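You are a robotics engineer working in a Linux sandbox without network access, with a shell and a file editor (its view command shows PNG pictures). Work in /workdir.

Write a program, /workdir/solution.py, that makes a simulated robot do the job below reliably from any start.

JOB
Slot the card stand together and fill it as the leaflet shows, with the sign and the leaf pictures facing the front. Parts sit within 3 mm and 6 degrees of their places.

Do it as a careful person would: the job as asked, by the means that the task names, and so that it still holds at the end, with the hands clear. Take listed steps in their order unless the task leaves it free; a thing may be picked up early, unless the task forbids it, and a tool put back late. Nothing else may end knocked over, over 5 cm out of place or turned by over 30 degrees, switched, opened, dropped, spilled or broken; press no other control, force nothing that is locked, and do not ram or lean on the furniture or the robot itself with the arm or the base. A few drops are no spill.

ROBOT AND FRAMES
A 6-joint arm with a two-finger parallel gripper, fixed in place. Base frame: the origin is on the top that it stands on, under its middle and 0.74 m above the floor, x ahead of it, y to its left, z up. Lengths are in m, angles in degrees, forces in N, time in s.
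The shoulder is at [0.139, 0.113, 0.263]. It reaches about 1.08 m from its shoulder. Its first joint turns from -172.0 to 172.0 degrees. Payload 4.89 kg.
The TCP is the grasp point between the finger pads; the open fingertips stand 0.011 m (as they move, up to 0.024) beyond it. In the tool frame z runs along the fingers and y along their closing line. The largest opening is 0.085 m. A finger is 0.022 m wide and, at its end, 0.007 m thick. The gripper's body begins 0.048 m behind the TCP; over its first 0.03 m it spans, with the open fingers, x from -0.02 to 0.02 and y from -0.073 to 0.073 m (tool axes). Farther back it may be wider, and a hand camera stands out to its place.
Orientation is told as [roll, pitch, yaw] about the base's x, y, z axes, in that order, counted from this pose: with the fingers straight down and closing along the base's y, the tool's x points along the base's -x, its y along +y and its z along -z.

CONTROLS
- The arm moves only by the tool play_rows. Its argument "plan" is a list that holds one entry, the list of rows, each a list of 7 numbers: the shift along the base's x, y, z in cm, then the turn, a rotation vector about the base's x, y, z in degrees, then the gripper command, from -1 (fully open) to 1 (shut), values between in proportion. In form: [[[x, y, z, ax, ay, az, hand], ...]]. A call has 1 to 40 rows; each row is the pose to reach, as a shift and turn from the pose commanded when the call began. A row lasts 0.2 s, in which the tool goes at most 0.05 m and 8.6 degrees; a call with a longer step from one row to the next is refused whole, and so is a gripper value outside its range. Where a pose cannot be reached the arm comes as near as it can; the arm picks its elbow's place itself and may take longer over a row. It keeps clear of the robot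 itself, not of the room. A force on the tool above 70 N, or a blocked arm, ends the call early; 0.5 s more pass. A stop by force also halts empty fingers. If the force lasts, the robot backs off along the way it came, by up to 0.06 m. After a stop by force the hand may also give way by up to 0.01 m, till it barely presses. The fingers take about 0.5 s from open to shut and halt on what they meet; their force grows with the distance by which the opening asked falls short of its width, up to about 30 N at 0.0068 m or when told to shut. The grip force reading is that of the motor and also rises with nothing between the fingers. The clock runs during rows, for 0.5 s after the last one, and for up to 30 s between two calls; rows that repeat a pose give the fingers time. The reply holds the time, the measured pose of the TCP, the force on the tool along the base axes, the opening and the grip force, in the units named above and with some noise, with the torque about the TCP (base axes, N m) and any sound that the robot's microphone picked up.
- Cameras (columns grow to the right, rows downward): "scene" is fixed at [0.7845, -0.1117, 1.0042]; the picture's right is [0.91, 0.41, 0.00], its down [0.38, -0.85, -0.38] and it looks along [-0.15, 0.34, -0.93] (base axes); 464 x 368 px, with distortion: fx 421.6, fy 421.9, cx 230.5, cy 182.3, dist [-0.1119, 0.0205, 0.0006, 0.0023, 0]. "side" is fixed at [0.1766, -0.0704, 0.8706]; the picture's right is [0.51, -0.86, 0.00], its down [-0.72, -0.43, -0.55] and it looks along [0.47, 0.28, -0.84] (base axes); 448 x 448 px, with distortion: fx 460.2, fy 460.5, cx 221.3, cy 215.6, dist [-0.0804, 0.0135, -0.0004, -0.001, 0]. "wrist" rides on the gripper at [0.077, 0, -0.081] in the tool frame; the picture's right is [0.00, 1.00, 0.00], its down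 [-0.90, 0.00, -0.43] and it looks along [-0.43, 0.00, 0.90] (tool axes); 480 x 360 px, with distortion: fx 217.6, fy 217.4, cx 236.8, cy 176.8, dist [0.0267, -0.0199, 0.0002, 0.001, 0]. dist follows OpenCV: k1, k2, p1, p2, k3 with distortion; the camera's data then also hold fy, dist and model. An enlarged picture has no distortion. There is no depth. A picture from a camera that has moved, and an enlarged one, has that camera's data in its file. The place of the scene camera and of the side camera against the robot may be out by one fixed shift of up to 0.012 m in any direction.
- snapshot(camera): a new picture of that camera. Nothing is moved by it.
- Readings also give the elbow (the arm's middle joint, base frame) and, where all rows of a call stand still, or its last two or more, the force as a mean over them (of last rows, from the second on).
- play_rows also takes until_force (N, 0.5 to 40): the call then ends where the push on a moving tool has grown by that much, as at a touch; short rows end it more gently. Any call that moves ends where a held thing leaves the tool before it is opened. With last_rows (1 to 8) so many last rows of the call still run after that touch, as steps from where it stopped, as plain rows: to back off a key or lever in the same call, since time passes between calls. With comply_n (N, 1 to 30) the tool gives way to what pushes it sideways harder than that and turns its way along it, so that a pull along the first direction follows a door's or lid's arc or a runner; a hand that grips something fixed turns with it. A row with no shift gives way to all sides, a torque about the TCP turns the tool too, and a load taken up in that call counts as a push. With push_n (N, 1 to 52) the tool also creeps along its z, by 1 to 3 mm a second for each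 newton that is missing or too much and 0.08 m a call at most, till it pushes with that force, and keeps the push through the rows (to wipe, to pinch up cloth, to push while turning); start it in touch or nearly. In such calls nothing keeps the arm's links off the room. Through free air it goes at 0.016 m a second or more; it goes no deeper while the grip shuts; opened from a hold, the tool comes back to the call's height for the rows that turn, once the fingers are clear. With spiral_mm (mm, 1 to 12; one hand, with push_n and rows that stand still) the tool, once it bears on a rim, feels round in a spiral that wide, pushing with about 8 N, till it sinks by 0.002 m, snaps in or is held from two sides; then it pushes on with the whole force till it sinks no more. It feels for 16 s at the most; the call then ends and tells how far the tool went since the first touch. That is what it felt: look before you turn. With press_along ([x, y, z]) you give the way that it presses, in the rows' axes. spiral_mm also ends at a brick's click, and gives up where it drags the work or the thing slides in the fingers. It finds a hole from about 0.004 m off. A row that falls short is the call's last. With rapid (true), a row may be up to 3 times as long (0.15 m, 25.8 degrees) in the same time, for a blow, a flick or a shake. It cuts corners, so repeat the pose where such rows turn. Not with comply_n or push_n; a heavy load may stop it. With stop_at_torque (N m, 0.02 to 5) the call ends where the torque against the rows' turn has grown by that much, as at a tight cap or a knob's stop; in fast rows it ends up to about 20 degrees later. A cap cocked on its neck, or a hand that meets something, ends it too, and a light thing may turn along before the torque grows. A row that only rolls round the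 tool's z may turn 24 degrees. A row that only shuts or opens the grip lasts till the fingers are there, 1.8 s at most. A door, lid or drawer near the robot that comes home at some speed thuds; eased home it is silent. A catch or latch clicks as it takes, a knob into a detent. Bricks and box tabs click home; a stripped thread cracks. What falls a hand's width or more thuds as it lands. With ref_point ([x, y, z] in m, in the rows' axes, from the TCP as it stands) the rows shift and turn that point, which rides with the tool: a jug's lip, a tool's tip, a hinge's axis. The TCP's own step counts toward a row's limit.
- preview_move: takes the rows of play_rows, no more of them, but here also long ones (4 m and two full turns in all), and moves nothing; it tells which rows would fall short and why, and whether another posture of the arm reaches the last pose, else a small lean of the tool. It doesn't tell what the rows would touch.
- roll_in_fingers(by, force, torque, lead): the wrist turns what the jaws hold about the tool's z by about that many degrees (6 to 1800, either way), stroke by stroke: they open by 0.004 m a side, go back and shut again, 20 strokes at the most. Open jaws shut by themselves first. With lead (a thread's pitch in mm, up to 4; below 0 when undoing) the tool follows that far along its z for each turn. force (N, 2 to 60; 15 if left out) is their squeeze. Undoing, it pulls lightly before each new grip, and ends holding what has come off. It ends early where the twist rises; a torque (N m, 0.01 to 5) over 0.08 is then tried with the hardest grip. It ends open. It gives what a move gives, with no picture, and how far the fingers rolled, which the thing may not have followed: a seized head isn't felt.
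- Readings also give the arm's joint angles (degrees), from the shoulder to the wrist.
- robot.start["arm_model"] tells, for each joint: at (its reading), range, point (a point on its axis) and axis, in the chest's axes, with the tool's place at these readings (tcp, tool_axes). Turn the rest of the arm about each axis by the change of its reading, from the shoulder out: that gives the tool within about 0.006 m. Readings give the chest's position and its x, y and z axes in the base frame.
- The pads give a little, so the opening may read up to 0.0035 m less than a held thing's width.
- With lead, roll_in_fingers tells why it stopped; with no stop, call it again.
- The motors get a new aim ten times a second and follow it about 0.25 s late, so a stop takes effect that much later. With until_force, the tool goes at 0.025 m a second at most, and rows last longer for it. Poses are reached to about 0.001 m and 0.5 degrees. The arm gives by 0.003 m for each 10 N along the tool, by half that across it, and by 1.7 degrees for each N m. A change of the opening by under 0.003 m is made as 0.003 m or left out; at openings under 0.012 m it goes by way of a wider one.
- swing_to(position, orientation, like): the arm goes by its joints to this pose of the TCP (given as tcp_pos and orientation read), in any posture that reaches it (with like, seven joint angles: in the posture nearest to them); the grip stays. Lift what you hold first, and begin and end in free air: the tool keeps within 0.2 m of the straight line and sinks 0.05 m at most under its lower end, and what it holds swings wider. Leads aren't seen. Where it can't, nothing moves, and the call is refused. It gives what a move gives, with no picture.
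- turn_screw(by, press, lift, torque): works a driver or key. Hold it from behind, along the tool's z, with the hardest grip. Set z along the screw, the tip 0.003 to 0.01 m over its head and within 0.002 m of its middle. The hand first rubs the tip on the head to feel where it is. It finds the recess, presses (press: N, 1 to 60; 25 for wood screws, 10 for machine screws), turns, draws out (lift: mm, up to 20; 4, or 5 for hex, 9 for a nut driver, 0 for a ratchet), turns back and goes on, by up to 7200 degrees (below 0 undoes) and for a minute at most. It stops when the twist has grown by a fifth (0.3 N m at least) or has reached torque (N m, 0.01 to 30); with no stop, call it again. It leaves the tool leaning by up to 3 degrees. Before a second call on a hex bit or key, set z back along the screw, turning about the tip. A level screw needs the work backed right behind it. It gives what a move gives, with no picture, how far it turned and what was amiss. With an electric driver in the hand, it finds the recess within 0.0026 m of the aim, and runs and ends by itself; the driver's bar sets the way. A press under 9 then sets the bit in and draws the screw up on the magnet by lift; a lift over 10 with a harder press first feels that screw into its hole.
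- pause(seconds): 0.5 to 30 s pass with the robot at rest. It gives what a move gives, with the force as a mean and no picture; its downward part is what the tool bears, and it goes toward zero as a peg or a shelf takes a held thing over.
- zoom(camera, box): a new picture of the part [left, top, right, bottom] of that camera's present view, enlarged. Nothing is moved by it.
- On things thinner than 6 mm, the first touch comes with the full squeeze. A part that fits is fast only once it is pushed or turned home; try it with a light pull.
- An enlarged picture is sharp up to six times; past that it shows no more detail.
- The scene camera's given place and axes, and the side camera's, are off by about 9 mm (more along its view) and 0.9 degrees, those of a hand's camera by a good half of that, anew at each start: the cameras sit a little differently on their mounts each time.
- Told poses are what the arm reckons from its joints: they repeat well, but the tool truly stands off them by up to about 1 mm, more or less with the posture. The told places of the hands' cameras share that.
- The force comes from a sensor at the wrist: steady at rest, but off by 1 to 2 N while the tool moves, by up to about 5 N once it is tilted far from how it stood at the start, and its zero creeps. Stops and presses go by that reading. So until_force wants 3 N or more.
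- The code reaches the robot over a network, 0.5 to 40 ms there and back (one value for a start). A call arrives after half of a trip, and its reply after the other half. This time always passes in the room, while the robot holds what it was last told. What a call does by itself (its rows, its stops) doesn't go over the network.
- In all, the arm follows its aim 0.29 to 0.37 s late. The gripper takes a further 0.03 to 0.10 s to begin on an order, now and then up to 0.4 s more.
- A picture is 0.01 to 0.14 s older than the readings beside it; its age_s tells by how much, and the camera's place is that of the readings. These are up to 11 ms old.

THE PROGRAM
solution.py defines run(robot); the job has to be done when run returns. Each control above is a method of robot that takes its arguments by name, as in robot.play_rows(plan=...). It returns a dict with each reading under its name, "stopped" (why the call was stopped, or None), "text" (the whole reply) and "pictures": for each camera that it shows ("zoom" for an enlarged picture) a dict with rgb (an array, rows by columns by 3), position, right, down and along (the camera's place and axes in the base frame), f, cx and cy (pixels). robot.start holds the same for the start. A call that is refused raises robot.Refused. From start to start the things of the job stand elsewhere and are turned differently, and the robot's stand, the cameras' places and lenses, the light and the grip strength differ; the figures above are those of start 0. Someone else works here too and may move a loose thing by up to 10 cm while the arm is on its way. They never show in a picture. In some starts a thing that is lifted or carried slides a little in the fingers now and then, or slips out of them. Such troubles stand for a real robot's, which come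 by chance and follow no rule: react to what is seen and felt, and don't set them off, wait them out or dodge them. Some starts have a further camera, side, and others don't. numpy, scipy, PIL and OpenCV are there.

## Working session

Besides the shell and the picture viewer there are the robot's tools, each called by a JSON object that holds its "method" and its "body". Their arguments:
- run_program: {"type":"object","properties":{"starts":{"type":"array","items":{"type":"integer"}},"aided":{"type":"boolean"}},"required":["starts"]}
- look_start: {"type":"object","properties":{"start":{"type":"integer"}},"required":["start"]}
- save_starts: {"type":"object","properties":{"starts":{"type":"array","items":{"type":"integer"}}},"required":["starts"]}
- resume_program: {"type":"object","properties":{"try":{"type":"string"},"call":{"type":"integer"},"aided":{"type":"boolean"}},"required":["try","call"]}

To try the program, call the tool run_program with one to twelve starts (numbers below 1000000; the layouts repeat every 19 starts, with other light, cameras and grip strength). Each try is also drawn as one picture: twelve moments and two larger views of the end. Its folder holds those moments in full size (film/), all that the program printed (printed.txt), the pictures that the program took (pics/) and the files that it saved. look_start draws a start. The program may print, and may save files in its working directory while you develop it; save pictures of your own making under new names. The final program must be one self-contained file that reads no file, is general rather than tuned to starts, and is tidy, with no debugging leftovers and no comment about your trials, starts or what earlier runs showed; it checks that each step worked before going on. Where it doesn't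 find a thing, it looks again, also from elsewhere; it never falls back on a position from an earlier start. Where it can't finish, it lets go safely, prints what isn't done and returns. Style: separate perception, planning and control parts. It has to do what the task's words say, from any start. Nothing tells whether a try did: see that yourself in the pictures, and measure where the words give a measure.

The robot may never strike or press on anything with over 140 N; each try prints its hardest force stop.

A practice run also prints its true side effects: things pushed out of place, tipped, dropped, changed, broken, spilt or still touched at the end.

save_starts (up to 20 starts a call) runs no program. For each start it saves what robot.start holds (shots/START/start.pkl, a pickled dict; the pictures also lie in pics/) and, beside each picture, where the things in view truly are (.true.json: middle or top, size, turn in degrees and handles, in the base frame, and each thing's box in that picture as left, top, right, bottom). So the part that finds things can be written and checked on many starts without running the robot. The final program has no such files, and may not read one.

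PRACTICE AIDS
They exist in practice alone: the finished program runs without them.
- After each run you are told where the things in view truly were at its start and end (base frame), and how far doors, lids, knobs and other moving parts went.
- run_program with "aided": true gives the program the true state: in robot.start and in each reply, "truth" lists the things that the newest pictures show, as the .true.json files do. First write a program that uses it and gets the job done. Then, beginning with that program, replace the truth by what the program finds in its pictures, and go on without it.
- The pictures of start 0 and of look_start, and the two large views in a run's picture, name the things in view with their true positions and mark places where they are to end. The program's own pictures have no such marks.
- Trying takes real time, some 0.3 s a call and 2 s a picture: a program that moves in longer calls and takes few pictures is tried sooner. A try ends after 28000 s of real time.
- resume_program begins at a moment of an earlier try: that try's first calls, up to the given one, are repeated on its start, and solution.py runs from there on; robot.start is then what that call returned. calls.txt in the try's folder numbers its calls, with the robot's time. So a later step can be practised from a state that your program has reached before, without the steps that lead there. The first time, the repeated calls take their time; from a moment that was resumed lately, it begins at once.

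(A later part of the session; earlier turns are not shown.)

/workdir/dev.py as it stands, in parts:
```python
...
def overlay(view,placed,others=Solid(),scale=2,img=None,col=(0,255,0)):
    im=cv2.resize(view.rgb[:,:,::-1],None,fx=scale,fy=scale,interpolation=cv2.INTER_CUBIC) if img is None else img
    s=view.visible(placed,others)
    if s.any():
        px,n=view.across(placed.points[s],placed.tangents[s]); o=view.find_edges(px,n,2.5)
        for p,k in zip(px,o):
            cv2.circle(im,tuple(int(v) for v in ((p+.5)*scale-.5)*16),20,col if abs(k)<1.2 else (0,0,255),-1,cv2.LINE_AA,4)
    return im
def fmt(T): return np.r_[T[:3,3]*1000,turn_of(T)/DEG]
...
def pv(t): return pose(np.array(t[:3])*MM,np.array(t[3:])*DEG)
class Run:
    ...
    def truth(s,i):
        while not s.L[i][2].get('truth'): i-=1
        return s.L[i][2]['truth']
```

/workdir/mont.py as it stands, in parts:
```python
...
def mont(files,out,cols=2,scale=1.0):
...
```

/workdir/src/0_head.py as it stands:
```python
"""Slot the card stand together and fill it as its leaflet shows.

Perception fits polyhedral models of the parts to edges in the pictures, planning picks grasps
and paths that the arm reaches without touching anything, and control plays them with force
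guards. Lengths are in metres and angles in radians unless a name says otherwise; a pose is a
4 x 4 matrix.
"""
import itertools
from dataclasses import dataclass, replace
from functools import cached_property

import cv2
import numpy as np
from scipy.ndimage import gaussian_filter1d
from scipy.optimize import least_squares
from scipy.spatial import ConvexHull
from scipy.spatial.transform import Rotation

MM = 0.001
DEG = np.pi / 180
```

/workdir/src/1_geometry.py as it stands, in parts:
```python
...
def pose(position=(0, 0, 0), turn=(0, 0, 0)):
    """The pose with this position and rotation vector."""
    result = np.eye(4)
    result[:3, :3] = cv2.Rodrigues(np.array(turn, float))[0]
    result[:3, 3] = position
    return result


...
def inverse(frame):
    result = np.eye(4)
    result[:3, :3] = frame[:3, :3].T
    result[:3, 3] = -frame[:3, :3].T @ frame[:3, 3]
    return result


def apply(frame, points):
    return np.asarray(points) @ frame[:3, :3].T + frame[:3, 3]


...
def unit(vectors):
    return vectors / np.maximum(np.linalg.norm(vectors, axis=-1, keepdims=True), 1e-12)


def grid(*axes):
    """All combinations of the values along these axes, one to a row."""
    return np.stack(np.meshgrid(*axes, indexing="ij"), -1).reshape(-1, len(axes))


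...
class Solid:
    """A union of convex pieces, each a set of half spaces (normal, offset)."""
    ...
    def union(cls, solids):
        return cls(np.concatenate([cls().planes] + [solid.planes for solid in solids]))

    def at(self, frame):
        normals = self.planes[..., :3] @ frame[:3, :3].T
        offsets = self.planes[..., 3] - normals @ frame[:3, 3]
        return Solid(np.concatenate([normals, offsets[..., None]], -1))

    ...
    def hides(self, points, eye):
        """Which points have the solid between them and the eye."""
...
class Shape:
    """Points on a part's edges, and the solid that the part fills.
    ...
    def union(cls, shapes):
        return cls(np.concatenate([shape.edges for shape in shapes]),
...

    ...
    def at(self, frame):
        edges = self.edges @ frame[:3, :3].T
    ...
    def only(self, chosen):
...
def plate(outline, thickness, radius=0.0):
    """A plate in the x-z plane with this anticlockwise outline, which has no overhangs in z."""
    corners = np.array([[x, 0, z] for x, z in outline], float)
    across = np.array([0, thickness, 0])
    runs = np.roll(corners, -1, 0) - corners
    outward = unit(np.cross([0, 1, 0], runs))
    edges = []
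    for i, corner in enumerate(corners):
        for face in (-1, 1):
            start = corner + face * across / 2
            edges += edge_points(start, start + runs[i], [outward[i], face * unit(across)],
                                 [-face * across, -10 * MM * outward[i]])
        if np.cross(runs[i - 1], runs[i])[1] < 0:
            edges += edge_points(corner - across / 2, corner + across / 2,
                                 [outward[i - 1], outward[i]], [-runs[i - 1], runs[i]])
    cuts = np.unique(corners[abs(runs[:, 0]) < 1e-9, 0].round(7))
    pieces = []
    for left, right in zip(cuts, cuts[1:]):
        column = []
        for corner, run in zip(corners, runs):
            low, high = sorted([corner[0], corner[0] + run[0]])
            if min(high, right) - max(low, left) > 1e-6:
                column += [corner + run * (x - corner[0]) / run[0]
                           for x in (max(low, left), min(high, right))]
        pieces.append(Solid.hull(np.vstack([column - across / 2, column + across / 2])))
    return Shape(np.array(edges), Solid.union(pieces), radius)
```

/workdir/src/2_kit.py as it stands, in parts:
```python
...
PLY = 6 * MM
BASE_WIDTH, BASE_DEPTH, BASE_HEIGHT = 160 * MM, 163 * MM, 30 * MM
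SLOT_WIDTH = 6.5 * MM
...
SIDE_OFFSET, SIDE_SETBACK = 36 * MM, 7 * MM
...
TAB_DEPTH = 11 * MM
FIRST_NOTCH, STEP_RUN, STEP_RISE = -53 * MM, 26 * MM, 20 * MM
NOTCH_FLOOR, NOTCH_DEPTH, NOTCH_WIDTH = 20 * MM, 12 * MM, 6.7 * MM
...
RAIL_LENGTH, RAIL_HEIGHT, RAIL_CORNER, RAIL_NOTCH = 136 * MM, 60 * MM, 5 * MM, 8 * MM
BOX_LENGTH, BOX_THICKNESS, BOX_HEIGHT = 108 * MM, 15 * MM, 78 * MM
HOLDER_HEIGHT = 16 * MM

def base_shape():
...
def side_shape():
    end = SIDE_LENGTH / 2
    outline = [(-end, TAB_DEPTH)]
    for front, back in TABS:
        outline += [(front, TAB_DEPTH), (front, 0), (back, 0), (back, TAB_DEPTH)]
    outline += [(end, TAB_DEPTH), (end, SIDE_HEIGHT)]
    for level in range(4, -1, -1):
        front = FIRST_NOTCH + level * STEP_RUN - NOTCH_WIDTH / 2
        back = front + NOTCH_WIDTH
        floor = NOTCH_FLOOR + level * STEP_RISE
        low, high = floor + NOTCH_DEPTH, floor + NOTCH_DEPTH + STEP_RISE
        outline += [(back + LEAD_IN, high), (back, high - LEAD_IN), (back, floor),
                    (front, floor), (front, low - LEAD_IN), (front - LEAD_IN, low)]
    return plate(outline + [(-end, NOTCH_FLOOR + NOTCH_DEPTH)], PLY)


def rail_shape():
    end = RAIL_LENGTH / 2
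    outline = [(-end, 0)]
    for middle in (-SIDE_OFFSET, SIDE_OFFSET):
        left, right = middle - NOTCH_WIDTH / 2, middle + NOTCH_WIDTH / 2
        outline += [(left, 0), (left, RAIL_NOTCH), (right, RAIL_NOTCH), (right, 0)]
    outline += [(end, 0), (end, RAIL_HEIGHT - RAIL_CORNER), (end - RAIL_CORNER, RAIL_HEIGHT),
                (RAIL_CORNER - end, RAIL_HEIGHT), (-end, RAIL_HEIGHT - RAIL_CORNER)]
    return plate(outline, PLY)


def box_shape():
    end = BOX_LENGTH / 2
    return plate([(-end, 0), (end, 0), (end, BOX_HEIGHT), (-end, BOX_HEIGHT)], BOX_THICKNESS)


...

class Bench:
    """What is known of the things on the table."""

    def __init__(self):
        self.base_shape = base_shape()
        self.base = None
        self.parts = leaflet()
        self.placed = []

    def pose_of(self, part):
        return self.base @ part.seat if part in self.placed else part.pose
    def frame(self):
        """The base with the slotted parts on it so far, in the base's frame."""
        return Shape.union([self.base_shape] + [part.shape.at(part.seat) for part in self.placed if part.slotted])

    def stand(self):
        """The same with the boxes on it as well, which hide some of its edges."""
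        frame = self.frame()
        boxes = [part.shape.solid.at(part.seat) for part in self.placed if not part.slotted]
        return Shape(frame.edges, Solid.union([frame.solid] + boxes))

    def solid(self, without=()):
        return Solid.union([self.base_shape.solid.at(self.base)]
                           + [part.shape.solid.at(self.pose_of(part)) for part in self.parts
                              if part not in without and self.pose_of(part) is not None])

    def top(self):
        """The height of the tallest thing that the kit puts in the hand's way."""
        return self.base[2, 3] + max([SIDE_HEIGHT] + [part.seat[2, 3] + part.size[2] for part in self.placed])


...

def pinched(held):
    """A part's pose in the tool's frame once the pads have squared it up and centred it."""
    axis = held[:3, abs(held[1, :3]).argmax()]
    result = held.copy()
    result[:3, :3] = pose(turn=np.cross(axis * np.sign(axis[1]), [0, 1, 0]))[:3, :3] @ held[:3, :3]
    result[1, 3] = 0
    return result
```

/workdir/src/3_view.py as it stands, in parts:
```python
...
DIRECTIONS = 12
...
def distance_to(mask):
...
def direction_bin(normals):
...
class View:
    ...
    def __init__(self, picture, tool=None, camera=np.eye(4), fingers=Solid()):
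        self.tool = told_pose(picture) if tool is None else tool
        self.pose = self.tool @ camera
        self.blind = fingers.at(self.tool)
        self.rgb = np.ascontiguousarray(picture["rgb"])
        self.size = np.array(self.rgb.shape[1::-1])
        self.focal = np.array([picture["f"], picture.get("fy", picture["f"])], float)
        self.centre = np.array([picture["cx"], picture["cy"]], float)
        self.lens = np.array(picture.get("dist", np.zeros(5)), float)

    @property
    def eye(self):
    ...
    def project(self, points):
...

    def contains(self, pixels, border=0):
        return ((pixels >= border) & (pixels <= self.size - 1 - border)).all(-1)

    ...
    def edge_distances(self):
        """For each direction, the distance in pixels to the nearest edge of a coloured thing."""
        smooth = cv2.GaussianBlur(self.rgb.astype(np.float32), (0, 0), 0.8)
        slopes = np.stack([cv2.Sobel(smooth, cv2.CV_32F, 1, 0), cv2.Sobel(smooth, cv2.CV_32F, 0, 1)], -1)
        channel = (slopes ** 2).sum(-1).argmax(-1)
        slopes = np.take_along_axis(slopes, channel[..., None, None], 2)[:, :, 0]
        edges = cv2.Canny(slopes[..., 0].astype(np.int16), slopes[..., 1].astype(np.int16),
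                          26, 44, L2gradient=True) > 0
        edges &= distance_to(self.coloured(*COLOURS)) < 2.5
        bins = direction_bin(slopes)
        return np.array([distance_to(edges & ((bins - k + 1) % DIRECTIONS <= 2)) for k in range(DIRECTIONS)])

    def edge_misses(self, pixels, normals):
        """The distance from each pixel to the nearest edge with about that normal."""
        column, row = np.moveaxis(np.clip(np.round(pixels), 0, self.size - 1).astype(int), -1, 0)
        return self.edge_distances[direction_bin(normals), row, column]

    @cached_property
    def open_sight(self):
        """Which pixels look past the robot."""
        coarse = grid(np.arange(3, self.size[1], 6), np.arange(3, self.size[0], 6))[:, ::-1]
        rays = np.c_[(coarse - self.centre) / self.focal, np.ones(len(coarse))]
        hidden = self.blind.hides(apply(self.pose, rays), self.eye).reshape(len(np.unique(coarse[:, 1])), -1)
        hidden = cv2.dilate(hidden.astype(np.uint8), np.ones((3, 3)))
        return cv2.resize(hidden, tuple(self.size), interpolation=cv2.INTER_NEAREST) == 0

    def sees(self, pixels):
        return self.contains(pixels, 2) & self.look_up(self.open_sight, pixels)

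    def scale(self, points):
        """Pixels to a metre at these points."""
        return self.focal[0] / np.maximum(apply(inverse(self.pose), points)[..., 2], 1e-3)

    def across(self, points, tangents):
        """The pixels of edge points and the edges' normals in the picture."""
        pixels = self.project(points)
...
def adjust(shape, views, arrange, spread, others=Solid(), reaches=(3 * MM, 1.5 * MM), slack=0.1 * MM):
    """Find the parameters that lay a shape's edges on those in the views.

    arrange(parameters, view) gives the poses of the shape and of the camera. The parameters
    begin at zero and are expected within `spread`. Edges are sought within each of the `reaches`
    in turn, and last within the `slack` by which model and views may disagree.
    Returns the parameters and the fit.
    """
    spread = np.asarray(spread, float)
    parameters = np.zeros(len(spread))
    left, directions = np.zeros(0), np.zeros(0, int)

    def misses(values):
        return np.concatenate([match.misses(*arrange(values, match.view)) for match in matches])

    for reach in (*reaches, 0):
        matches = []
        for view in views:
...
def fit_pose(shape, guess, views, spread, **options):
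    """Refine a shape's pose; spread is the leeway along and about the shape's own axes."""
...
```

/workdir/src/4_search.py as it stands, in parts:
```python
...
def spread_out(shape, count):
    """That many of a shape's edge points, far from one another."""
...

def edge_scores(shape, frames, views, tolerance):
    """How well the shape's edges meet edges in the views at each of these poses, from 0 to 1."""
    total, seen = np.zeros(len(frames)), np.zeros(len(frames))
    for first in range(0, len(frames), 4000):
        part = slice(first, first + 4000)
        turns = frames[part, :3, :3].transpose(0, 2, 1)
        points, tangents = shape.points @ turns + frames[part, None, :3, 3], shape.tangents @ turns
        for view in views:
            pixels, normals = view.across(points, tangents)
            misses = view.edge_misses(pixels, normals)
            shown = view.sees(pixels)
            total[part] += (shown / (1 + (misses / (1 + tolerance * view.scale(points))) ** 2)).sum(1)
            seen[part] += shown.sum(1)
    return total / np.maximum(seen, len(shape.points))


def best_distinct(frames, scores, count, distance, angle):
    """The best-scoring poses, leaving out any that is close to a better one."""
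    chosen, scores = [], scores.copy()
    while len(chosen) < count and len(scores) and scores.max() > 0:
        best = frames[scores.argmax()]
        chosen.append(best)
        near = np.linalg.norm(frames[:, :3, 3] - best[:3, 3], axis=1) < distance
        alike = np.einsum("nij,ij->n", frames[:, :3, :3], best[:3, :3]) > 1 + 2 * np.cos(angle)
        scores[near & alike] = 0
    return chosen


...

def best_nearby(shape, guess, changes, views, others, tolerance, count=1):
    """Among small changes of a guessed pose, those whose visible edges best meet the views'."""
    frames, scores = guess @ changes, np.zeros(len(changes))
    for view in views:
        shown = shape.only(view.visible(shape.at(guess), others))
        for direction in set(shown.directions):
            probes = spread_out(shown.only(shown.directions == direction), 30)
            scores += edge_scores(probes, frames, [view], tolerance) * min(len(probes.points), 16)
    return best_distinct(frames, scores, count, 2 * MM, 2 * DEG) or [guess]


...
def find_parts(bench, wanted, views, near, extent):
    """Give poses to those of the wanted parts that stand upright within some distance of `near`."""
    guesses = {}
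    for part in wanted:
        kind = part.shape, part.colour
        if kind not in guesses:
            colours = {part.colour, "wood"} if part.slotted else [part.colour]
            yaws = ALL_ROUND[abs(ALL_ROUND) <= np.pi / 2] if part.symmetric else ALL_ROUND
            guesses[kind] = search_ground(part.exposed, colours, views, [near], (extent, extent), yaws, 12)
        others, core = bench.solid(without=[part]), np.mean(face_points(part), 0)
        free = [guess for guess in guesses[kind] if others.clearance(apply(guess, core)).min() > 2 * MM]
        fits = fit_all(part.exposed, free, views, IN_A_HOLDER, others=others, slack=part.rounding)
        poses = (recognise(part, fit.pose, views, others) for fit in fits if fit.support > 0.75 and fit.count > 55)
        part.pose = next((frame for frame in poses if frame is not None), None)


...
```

View /workdir/pics/o.png

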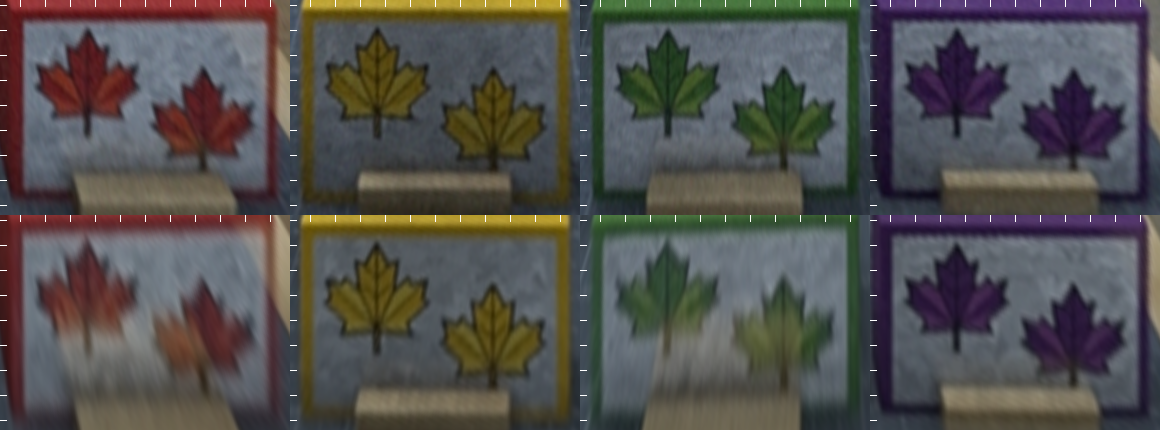

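```bash
cd /workdir; cp -r src src_v1; python - <<'E'
def edit(f,*pairs):
    s=open(f).read()
    for a,b in pairs:
        assert s.count(a)==1,(f,a,s.count(a))
        s=s.replace(a,b)
    open(f,'w').write(s)
edit('src/0_head.py',("import itertools\n","import copy\nimport itertools\n"))
edit('src/1_geometry.py',
("def grid(*axes):",'''def frame_along(position, direction):
    """A pose at this position with its x along the direction."""
    axis = unit(np.cross([1, 0, 0], direction) + [0, 0, 1e-9])
    return pose(position, axis * np.arccos(np.clip(direction[0], -1, 1)))


def grid(*axes):'''),
("    return Shape(np.array(edges), Solid.union(pieces), radius)\n",'''    return Shape(np.array(edges), Solid.union(pieces), radius)


def block(length, thickness, height, radius=0.0):
    end = length / 2
    return plate([(-end, 0), (end, 0), (end, height), (-end, height)], thickness, radius)
'''))
s=open('src/2_kit.py').read()
a=s.index("def box_shape():"); b=s.index("class Bench:")
s=s[:a]+'''def holder_shape(length, height, thickness):
    """The two battens between which a part of this thickness stands when it is delivered."""
    batten = block(length, BATTEN, height)
    return Shape.union([batten.at(pose([0, side * (thickness + 1 * MM + BATTEN) / 2, 0])) for side in (-1, 1)])


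@dataclass(eq=False)
class Kind:
    """What parts of one shape have in common."""
    shape: Shape
    holder: Shape
    entry: float  # how far above its place on the stand it may first meet the stand
    pinch: tuple  # x and z of the point on its faces that the fingertips go down to
    spans: list  # middle (x, z), axis and width of the places where it can be taken by its edges

    @cached_property
    def size(self):
        return np.ptp(self.shape.points, axis=0)

    @property
    def slotted(self):
        return self.size[1] < SLOT_WIDTH

    @property
    def symmetric(self):
        return self.pinch[0] == 0

    @cached_property
    def exposed(self):
        """Its shape without the edges that a holder would cover."""
        x, _, z = self.shape.points.T
        return self.shape.only((z > HOLDER_HEIGHT) | (abs(x) > 0.44 * self.size[0]))

    @cached_property
    def corners(self):
        return self.shape.points[ConvexHull(self.shape.points).vertices]

    def turned_over(self, frame, axis):
        """A pose turned by half about an axis through the part's middle."""
        middle = pose([0, 0, self.size[2] / 2])
        return frame @ middle @ pose(turn=np.pi * np.eye(3)[axis]) @ inverse(middle)


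SIDE = Kind(side_shape(), holder_shape(100 * MM, 18 * MM, PLY), TAB_DEPTH, (10 * MM, 58 * MM),
            [((33.7 * MM, 85 * MM), 0, 62.6 * MM), ((46.7 * MM, 105 * MM), 0, 36.6 * MM),
             ((20.7 * MM, 65 * MM), 0, 88.6 * MM), ((-42 * MM, 26 * MM), 2, 52 * MM)][:2])
RAIL = Kind(rail_shape(), holder_shape(50 * MM, 14 * MM, PLY), NOTCH_DEPTH + STEP_RISE, (0, RAIL_HEIGHT - 20 * MM),
            [((x * MM, RAIL_HEIGHT / 2), 2, RAIL_HEIGHT) for x in (0, -18, 18, -52, 52)])
BOX = Kind(block(BOX_LENGTH, BOX_THICKNESS, BOX_HEIGHT, BOX_RADIUS), holder_shape(60 * MM, 18 * MM, BOX_THICKNESS),
           RAIL_HEIGHT - RAIL_NOTCH - NOTCH_DEPTH, (0, BOX_HEIGHT - 18 * MM),
           [((x * MM, BOX_HEIGHT / 2), 2, BOX_HEIGHT) for x in (0, -20, 20, -40, 40)])


@dataclass(eq=False)
class Part:
    """A part of the kit, with what is known of its whereabouts."""
    name: str
    kind: Kind
    colour: str
    seat: np.ndarray  # its place on the finished stand, in the base's frame
    pose: np.ndarray = None

    @property
    def shape(self):
        return self.kind.shape

    @property
    def printed(self):
        return self.colour != "wood"


def leaflet():
    """The parts in the order in which the leaflet puts them on the base."""
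    foot = BASE_HEIGHT - TAB_DEPTH

    def notch(level):
        return np.array([0, SIDE_SETBACK + FIRST_NOTCH + level * STEP_RUN, foot + NOTCH_FLOOR + level * STEP_RISE])

    parts = [Part(f"{name} stepped side", SIDE, "wood", pose([x, SIDE_SETBACK, foot], [0, 0, 90 * DEG]))
             for name, x in (("right", SIDE_OFFSET), ("left", -SIDE_OFFSET))]
    parts += [Part(f"plain rail {level}" if level else "sign rail", RAIL, "wood" if level else "teal",
                   pose(notch(level) - [0, 0, RAIL_NOTCH])) for level in range(5)]
    parts += [Part(f"{colour} card box", BOX, colour, pose(notch(level) + [0, STEP_RUN / 2, NOTCH_DEPTH + STEP_RISE]))
              for level, colour in enumerate(("red", "yellow", "green", "purple"))]
    return parts


'''+s[b:]
open('src/2_kit.py','w').write(s)
edit('src/2_kit.py',
("HOLDER_HEIGHT = 16 * MM","PLY_RADIUS, BOX_RADIUS = 0.3 * MM, 1.4 * MM\nHOLDER_HEIGHT, BATTEN = 16 * MM, 5 * MM"),
("NOTCH_FLOOR + NOTCH_DEPTH)], PLY)","NOTCH_FLOOR + NOTCH_DEPTH)], PLY, PLY_RADIUS)"),
("    return plate(outline, PLY)","    return plate(outline, PLY, PLY_RADIUS)"),
("        self.placed = []\n","        self.placed = []\n        self.holders = []\n"),
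("        return Shape.union([self.base_shape] + [part.shape.at(part.seat) for part in self.placed if part.slotted])",
 "        parts = [part.shape.at(part.seat) for part in self.placed if part.kind.slotted]\n        return Shape.union([self.base_shape] + parts)"),
("for part in self.placed if not part.slotted]","for part in self.placed if not part.kind.slotted]"),
('''    def solid(self, without=()):
        return Solid.union([self.base_shape.solid.at(self.base)]
                           + [part.shape.solid.at(self.pose_of(part)) for part in self.parts
                              if part not in without and self.pose_of(part) is not None])
''','''    def things(self, *without):
        """All that has been found, but for these parts."""
        parts = [part.shape.at(self.pose_of(part)) for part in self.parts
                 if part not in without and self.pose_of(part) is not None]
        return Shape.union([self.base_shape.at(self.base)] + self.holders + parts)
'''),
("part.seat[2, 3] + part.size[2]","part.seat[2, 3] + part.kind.size[2]"),
("\n\n\n\ndef pinched","\n\n\ndef pinched"))
edit('src/3_view.py',
('''        self.lens = np.array(picture.get("dist", np.zeros(5)), float)
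''','''        self.lens = np.array(picture.get("dist", np.zeros(5)), float)
        self.explained = np.full(self.rgb.shape[:2], np.nan, np.float32)
'''),
('''    def contains(self, pixels, border=0):''','''    def rays(self, pixels):
        """The lines of sight through these pixels, leaving the lens's distortion aside."""
        flat = (pixels - self.centre) / self.focal
        return unit(flat @ self.pose[:3, :2].T + self.pose[:3, 2])

    def contains(self, pixels, border=0):'''),
('''        bins = direction_bin(slopes)
        return np.array([distance_to(edges & ((bins - k + 1) % DIRECTIONS <= 2)) for k in range(DIRECTIONS)])
''','''        bins = direction_bin(slopes)
        edges &= ~((bins - self.explained + 1) % DIRECTIONS <= 2)
        return np.array([distance_to(edges & ((bins - k + 1) % DIRECTIONS <= 2)) for k in range(DIRECTIONS)])

    def without(self, known):
        """The same view, in which the edges of known things no longer count as edges."""
        shown = known.only(~known.solid.hides(known.points + 0.3 * MM * known.normals.sum(1), self.eye))
        shown = shown.only(self.contains(self.project(shown.points)))
        starts, ends = (self.project(shown.points + way * shown.tangents).round().astype(int).tolist()
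                        for way in (-3 * MM, 3 * MM))
        view = copy.copy(self)
        vars(view).pop("edge_distances", None)
        view.explained = self.explained.copy()
        for start, end, direction in zip(starts, ends, direction_bin(self.across(shown.points, shown.tangents)[1])):
            cv2.line(view.explained, start, end, int(direction), 3)
        return view

    def segments(self):
        """The end points of the straight edges."""
        found = [cv2.createLineSegmentDetector().detect(self.rgb[..., channel].copy())[0] for channel in (0, 2)]
        ends = np.concatenate([np.zeros((0, 1, 4))] + [lines for lines in found if lines is not None]).reshape(-1, 2, 2)
        runs = ends[:, 1] - ends[:, 0]
        pixels = np.linspace(ends[:, 0], ends[:, 1], 9)
        on_edges = self.sees(pixels) & (self.edge_misses(pixels, runs @ [[0, 1], [-1, 0]]) < 2)
        return ends[(on_edges.mean(0) > 0.5) & (np.linalg.norm(runs, axis=1) > 12)]
'''),
('''        rays = np.c_[(coarse - self.centre) / self.focal, np.ones(len(coarse))]
        hidden = self.blind.hides(apply(self.pose, rays), self.eye).reshape(len(np.unique(coarse[:, 1])), -1)
''','''        hidden = self.blind.hides(self.eye + self.rays(coarse), self.eye).reshape(len(np.unique(coarse[:, 1])), -1)
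'''),
("    spread = np.asarray(spread, float)\n","    spread, slack = np.asarray(spread, float), np.hypot(slack, 0.12 * shape.radius)\n"))
s=open('src/4_search.py').read()
a=s.index("def edge_scores("); b=s.index("def best_distinct(")
s=s[:a]+'''def edge_scores(shape, frames, views, tolerance):
    """How well the shape's edges meet edges in the views at each of these poses, from 0 to 1."""
    scores = [np.zeros(0)]
    for first in range(0, len(frames), 4000):
        batch = frames[first:first + 4000]
        turns = batch[:, :3, :3].transpose(0, 2, 1)
        scores.append(agreement(shape.points @ turns + batch[:, None, :3, 3], shape.tangents @ turns, views, tolerance))
    return np.concatenate(scores)


def agreement(points, tangents, views, tolerance):
    """How well each row of edge points meets edges in the views, from 0 to 1."""
    total = seen = 0
    for view in views:
        pixels, normals = view.across(points, tangents)
        misses = view.edge_misses(pixels, normals)
        shown = view.sees(pixels)
        total = total + (shown / (1 + (misses / (1 + tolerance * view.scale(points))) ** 2)).sum(1)
        seen = seen + shown.sum(1)
    return total / np.maximum(seen, points.shape[1] * max(len(views) - 1, 1))


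'''+s[b:]
a=s.index("def best_nearby(")
s=s[:a]+'''def lines_in_space(views, floor, count):
    """Poses along the straight edges above a floor on which all views agree best."""
    planes = [(view, view.rays(view.segments())) for view in views]
    found = []
    for (first, rays), (second, others) in itertools.permutations(planes, 2):
        normals = unit(np.cross(others[:, 0], others[:, 1]))
        slants = np.einsum("mk,nek->mne", normals, rays)
        depths = (normals @ (second.eye - first.eye))[:, None, None] / np.where(abs(slants) < 0.1, np.nan, slants)
        ends = (first.eye + depths[..., None] * rays).reshape(-1, 2, 3)
        found.append(ends[(abs(ends[..., 2] - floor - 0.115) < 0.12).all(1)])
    ends = np.concatenate(found)
    runs = (ends[:, 1] - ends[:, 0]) * np.sign((ends[:, 1] - ends[:, 0]) @ [0.8, 0.5, 0.3])[:, None]
    lengths = np.linalg.norm(runs, axis=1)
    scores = agreement(np.linspace(ends[:, 0], ends[:, 1], 9, axis=1), unit(runs)[:, None], views, 0)
    scores *= np.minimum(lengths / 0.06, 1) ** 0.25 * (lengths < 0.15)
    best = np.argsort(-scores)[:20 * count]
    frames = np.array([frame_along(ends[i].mean(0), unit(runs[i])) for i in best]).reshape(-1, 4, 4)
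    return best_distinct(frames, scores[best], count, 10 * MM, 10 * DEG)


def search_space(kind, views, floor, count):
    """The likeliest poses of a part that lies in any way above a floor.

    Each point of a face's outline is laid on each straight edge in sight and rolled about it.
    """
    lines = lines_in_space(views, floor, 24)
    eye = np.mean([view.eye for view in views], 0)
    rolls = np.array([pose(turn=[angle, 0, 0]) for angle in np.arange(0, 360, 5) * DEG])
    frames, scores = [np.zeros((0, 4, 4))], [np.zeros(0)]
    for face in (-1, 1):
        outline = kind.shape.only(kind.shape.normals[:, 1, 1] * face > 0.9)
        anchors = spread_out(outline, 90)
        mounts = np.array([inverse(frame_along(point, way * tangent)) for way in (-1, 1)
                           for point, tangent in zip(anchors.points, anchors.tangents)])
        mounts = (rolls[:, None] @ mounts).reshape(-1, 4, 4)
        for line in lines:
            tried = line @ mounts
            lowest = (tried[:, 2, :3] @ kind.corners.T).min(1) + tried[:, 2, 3]
            facing = (tried[:, :3, 1] * unit(eye - tried[:, :3, 3])).sum(1) * face
            tried = tried[(lowest > floor - 6 * MM) & (facing > 0)]
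            tried = tried[np.argsort(-edge_scores(spread_out(outline, 12), tried, views, 3 * MM))[:150]]
            frames.append(tried)
            scores.append(edge_scores(anchors, tried, views, 2 * MM))
    return best_distinct(np.concatenate(frames), np.concatenate(scores), count, 5 * MM, 8 * DEG)


'''+s[a:]
open('src/4_search.py','w').write(s)
E
sed -i 's/part\.size/part.kind.size/g; s/part\.slotted/part.kind.slotted/g; s/part\.exposed/part.kind.exposed/g; s/part\.symmetric/part.kind.symmetric/g' src/4_search.py
cat > t29.py <<'E'
from dev import *
import time
def setup(R,placed):
    b=Bench(); b.base=R.base; b.placed=b.parts[:placed]
    for p,(x,y,a) in zip(b.parts,[(-135,-24,90),(-190,-24,90),(-295,-150,0),(-295,-90,0),(-295,-30,0),(-295,30,0),(-295,90,0),(305,-93,0),(165,37,0),(165,-93,0),(305,37,0)]):
        p.pose=b.base@pv([x,y,0,0,0,a]); b.holders.append(p.kind.holder.at(p.pose))
    return b
ims=[]
for run,placed,k,vi in (('013_start13',1,1,(54,56,58,60)),('013_start15',3,3,(96,98,100,102))):
    R=Run(run); b=setup(R,placed); p=b.parts[k]; p.pose=None
    print([l for l in R.trace.split('\n') if 'find_parts' in l][:3], [t for t in R.truth(vi[-1]) if t['tilt']>5])
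    known=b.things(); t=time.time()
    vs=[R.view(i) for i in vi]; ws=[v.without(known) for v in vs]; print(time.time()-t,[len(w.segments()) for w in ws])
    L=lines_in_space(ws,b.base[2,3],24); print(time.time()-t)
    g=search_space(p.kind,ws,b.base[2,3],10); print(time.time()-t)
    for x in g[:6]:
        f=fit_pose(p.shape,x,vs,[4*MM]*3+[4*DEG]*3,others=known.solid,reaches=(5*MM,3*MM,1.5*MM),slack=.2*MM)
        print(fmt(x),apply(f.pose,[0,0,p.kind.size[2]/2])*1000,round(f.support,2),f.count,round(f.merit))
    for v,w in zip(vs,ws):
        im=overlay(v,p.shape.at(g[0]),known.solid,scale=1)
        for s in w.segments(): cv2.line(im,*s.round().astype(int).tolist(),(255,0,255),1)
        ims.append(im)
mont(ims,'pics/o.png',4,.85)
E
python t29.py
```

```text
["[17] find_parts [('rig', -134, -22, 90), ('lef', -190, -22, 90), ('sig', -295, -148, 0), ('pla', -295, -88, 0), ('pla', -295, -28, 0), ('pla', -295, 32, 0), ('pla', -295, 92, 0)]", "[21] find_parts [('red', 305, -94, 0), ('yel', 165, 37, 0), ('gre', 165, -94, 0), ('pur', 305, 36, 1)]", '[56] find_parts []'] [{'name': 'stepped side', 'centre': [0.743, 0.233, 0.042], 'size': [0.006, 0.13, 0.132], 'yaw': -88.0, 'tilt': 90, 'foot_top_z': [0.039, 0.045]}]
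0.8563232421875 [231, 196, 205, 249]
3.640374183654785
9.48223090171814
[678.86 216.57  41.94  55.09  82.4   70.9 ] [742.93 232.89  42.57] 0.65 467 6
[683.07 218.62  35.94  63.95  82.11  78.47] [743.29 232.99  42.05] 0.75 459 10
[683.85 217.22  30.55  63.35  78.89  78.12] [747.76 231.77  31.89] 0.66 82 4
[679.1  220.28  40.57  62.01  79.78  79.34] [743.32 233.01  42.  ] 0.75 450 10
[566.76 370.19  63.43  19.67  90.02  27.58] [632.95 377.49  61.44] 0.51 244 0
[571.86 370.67  63.34  19.67  90.02  27.58] [637.15 378.06  60.89] 0.47 230 -1
["[17] find_parts [('rig', -135, -21, 90), ('lef', -190, -21, 90), ('sig', -295, -146, 0), ('pla', -295, -86, 0), ('pla', -296, -27, 0), ('pla', -295, 33, 0), ('pla', -295, 93, 0)]", "[21] find_parts [('red', 304, -94, 0), ('yel', 165, 36, 0), ('gre', 165, -95, 0), ('pur', 304, 36, 1)]", '[98] find_parts []'] [{'name': 'plain rail', 'centre': [0.467, 0.158, 0.026], 'size': [0.136, 0.006, 0.06], 'yaw': 0.0, 'tilt': 90, 'foot_top_z': [0.023, 0.029]}]
1.3565189838409424 [262, 252, 272, 243]
6.106235027313232
13.996877193450928
[322.12 211.69 155.98  95.04 -97.36  50.68] [323.86 183.11 146.81] 0.45 126 -3
[321.9  208.48 160.25  95.04 -97.36  50.68] [323.11 183.96 145.68] 0.44 114 -3
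[323.92 160.87 123.79 -39.34 -43.8  -84.14] [323.38 186.36 137.37] 0.42 81 -4
[323.62 156.47 129.64 -39.34 -43.8  -84.14] [322.25 178.83 148.74] 0.45 111 -3
[324.07 163.07 120.86 -43.53  39.1   81.63] [323.62 186.2  137.78] 0.45 88 -4
[324.22 165.27 117.93 -39.34 -43.8  -84.14] [323.75 186.33 137.14] 0.47 91 -2
```

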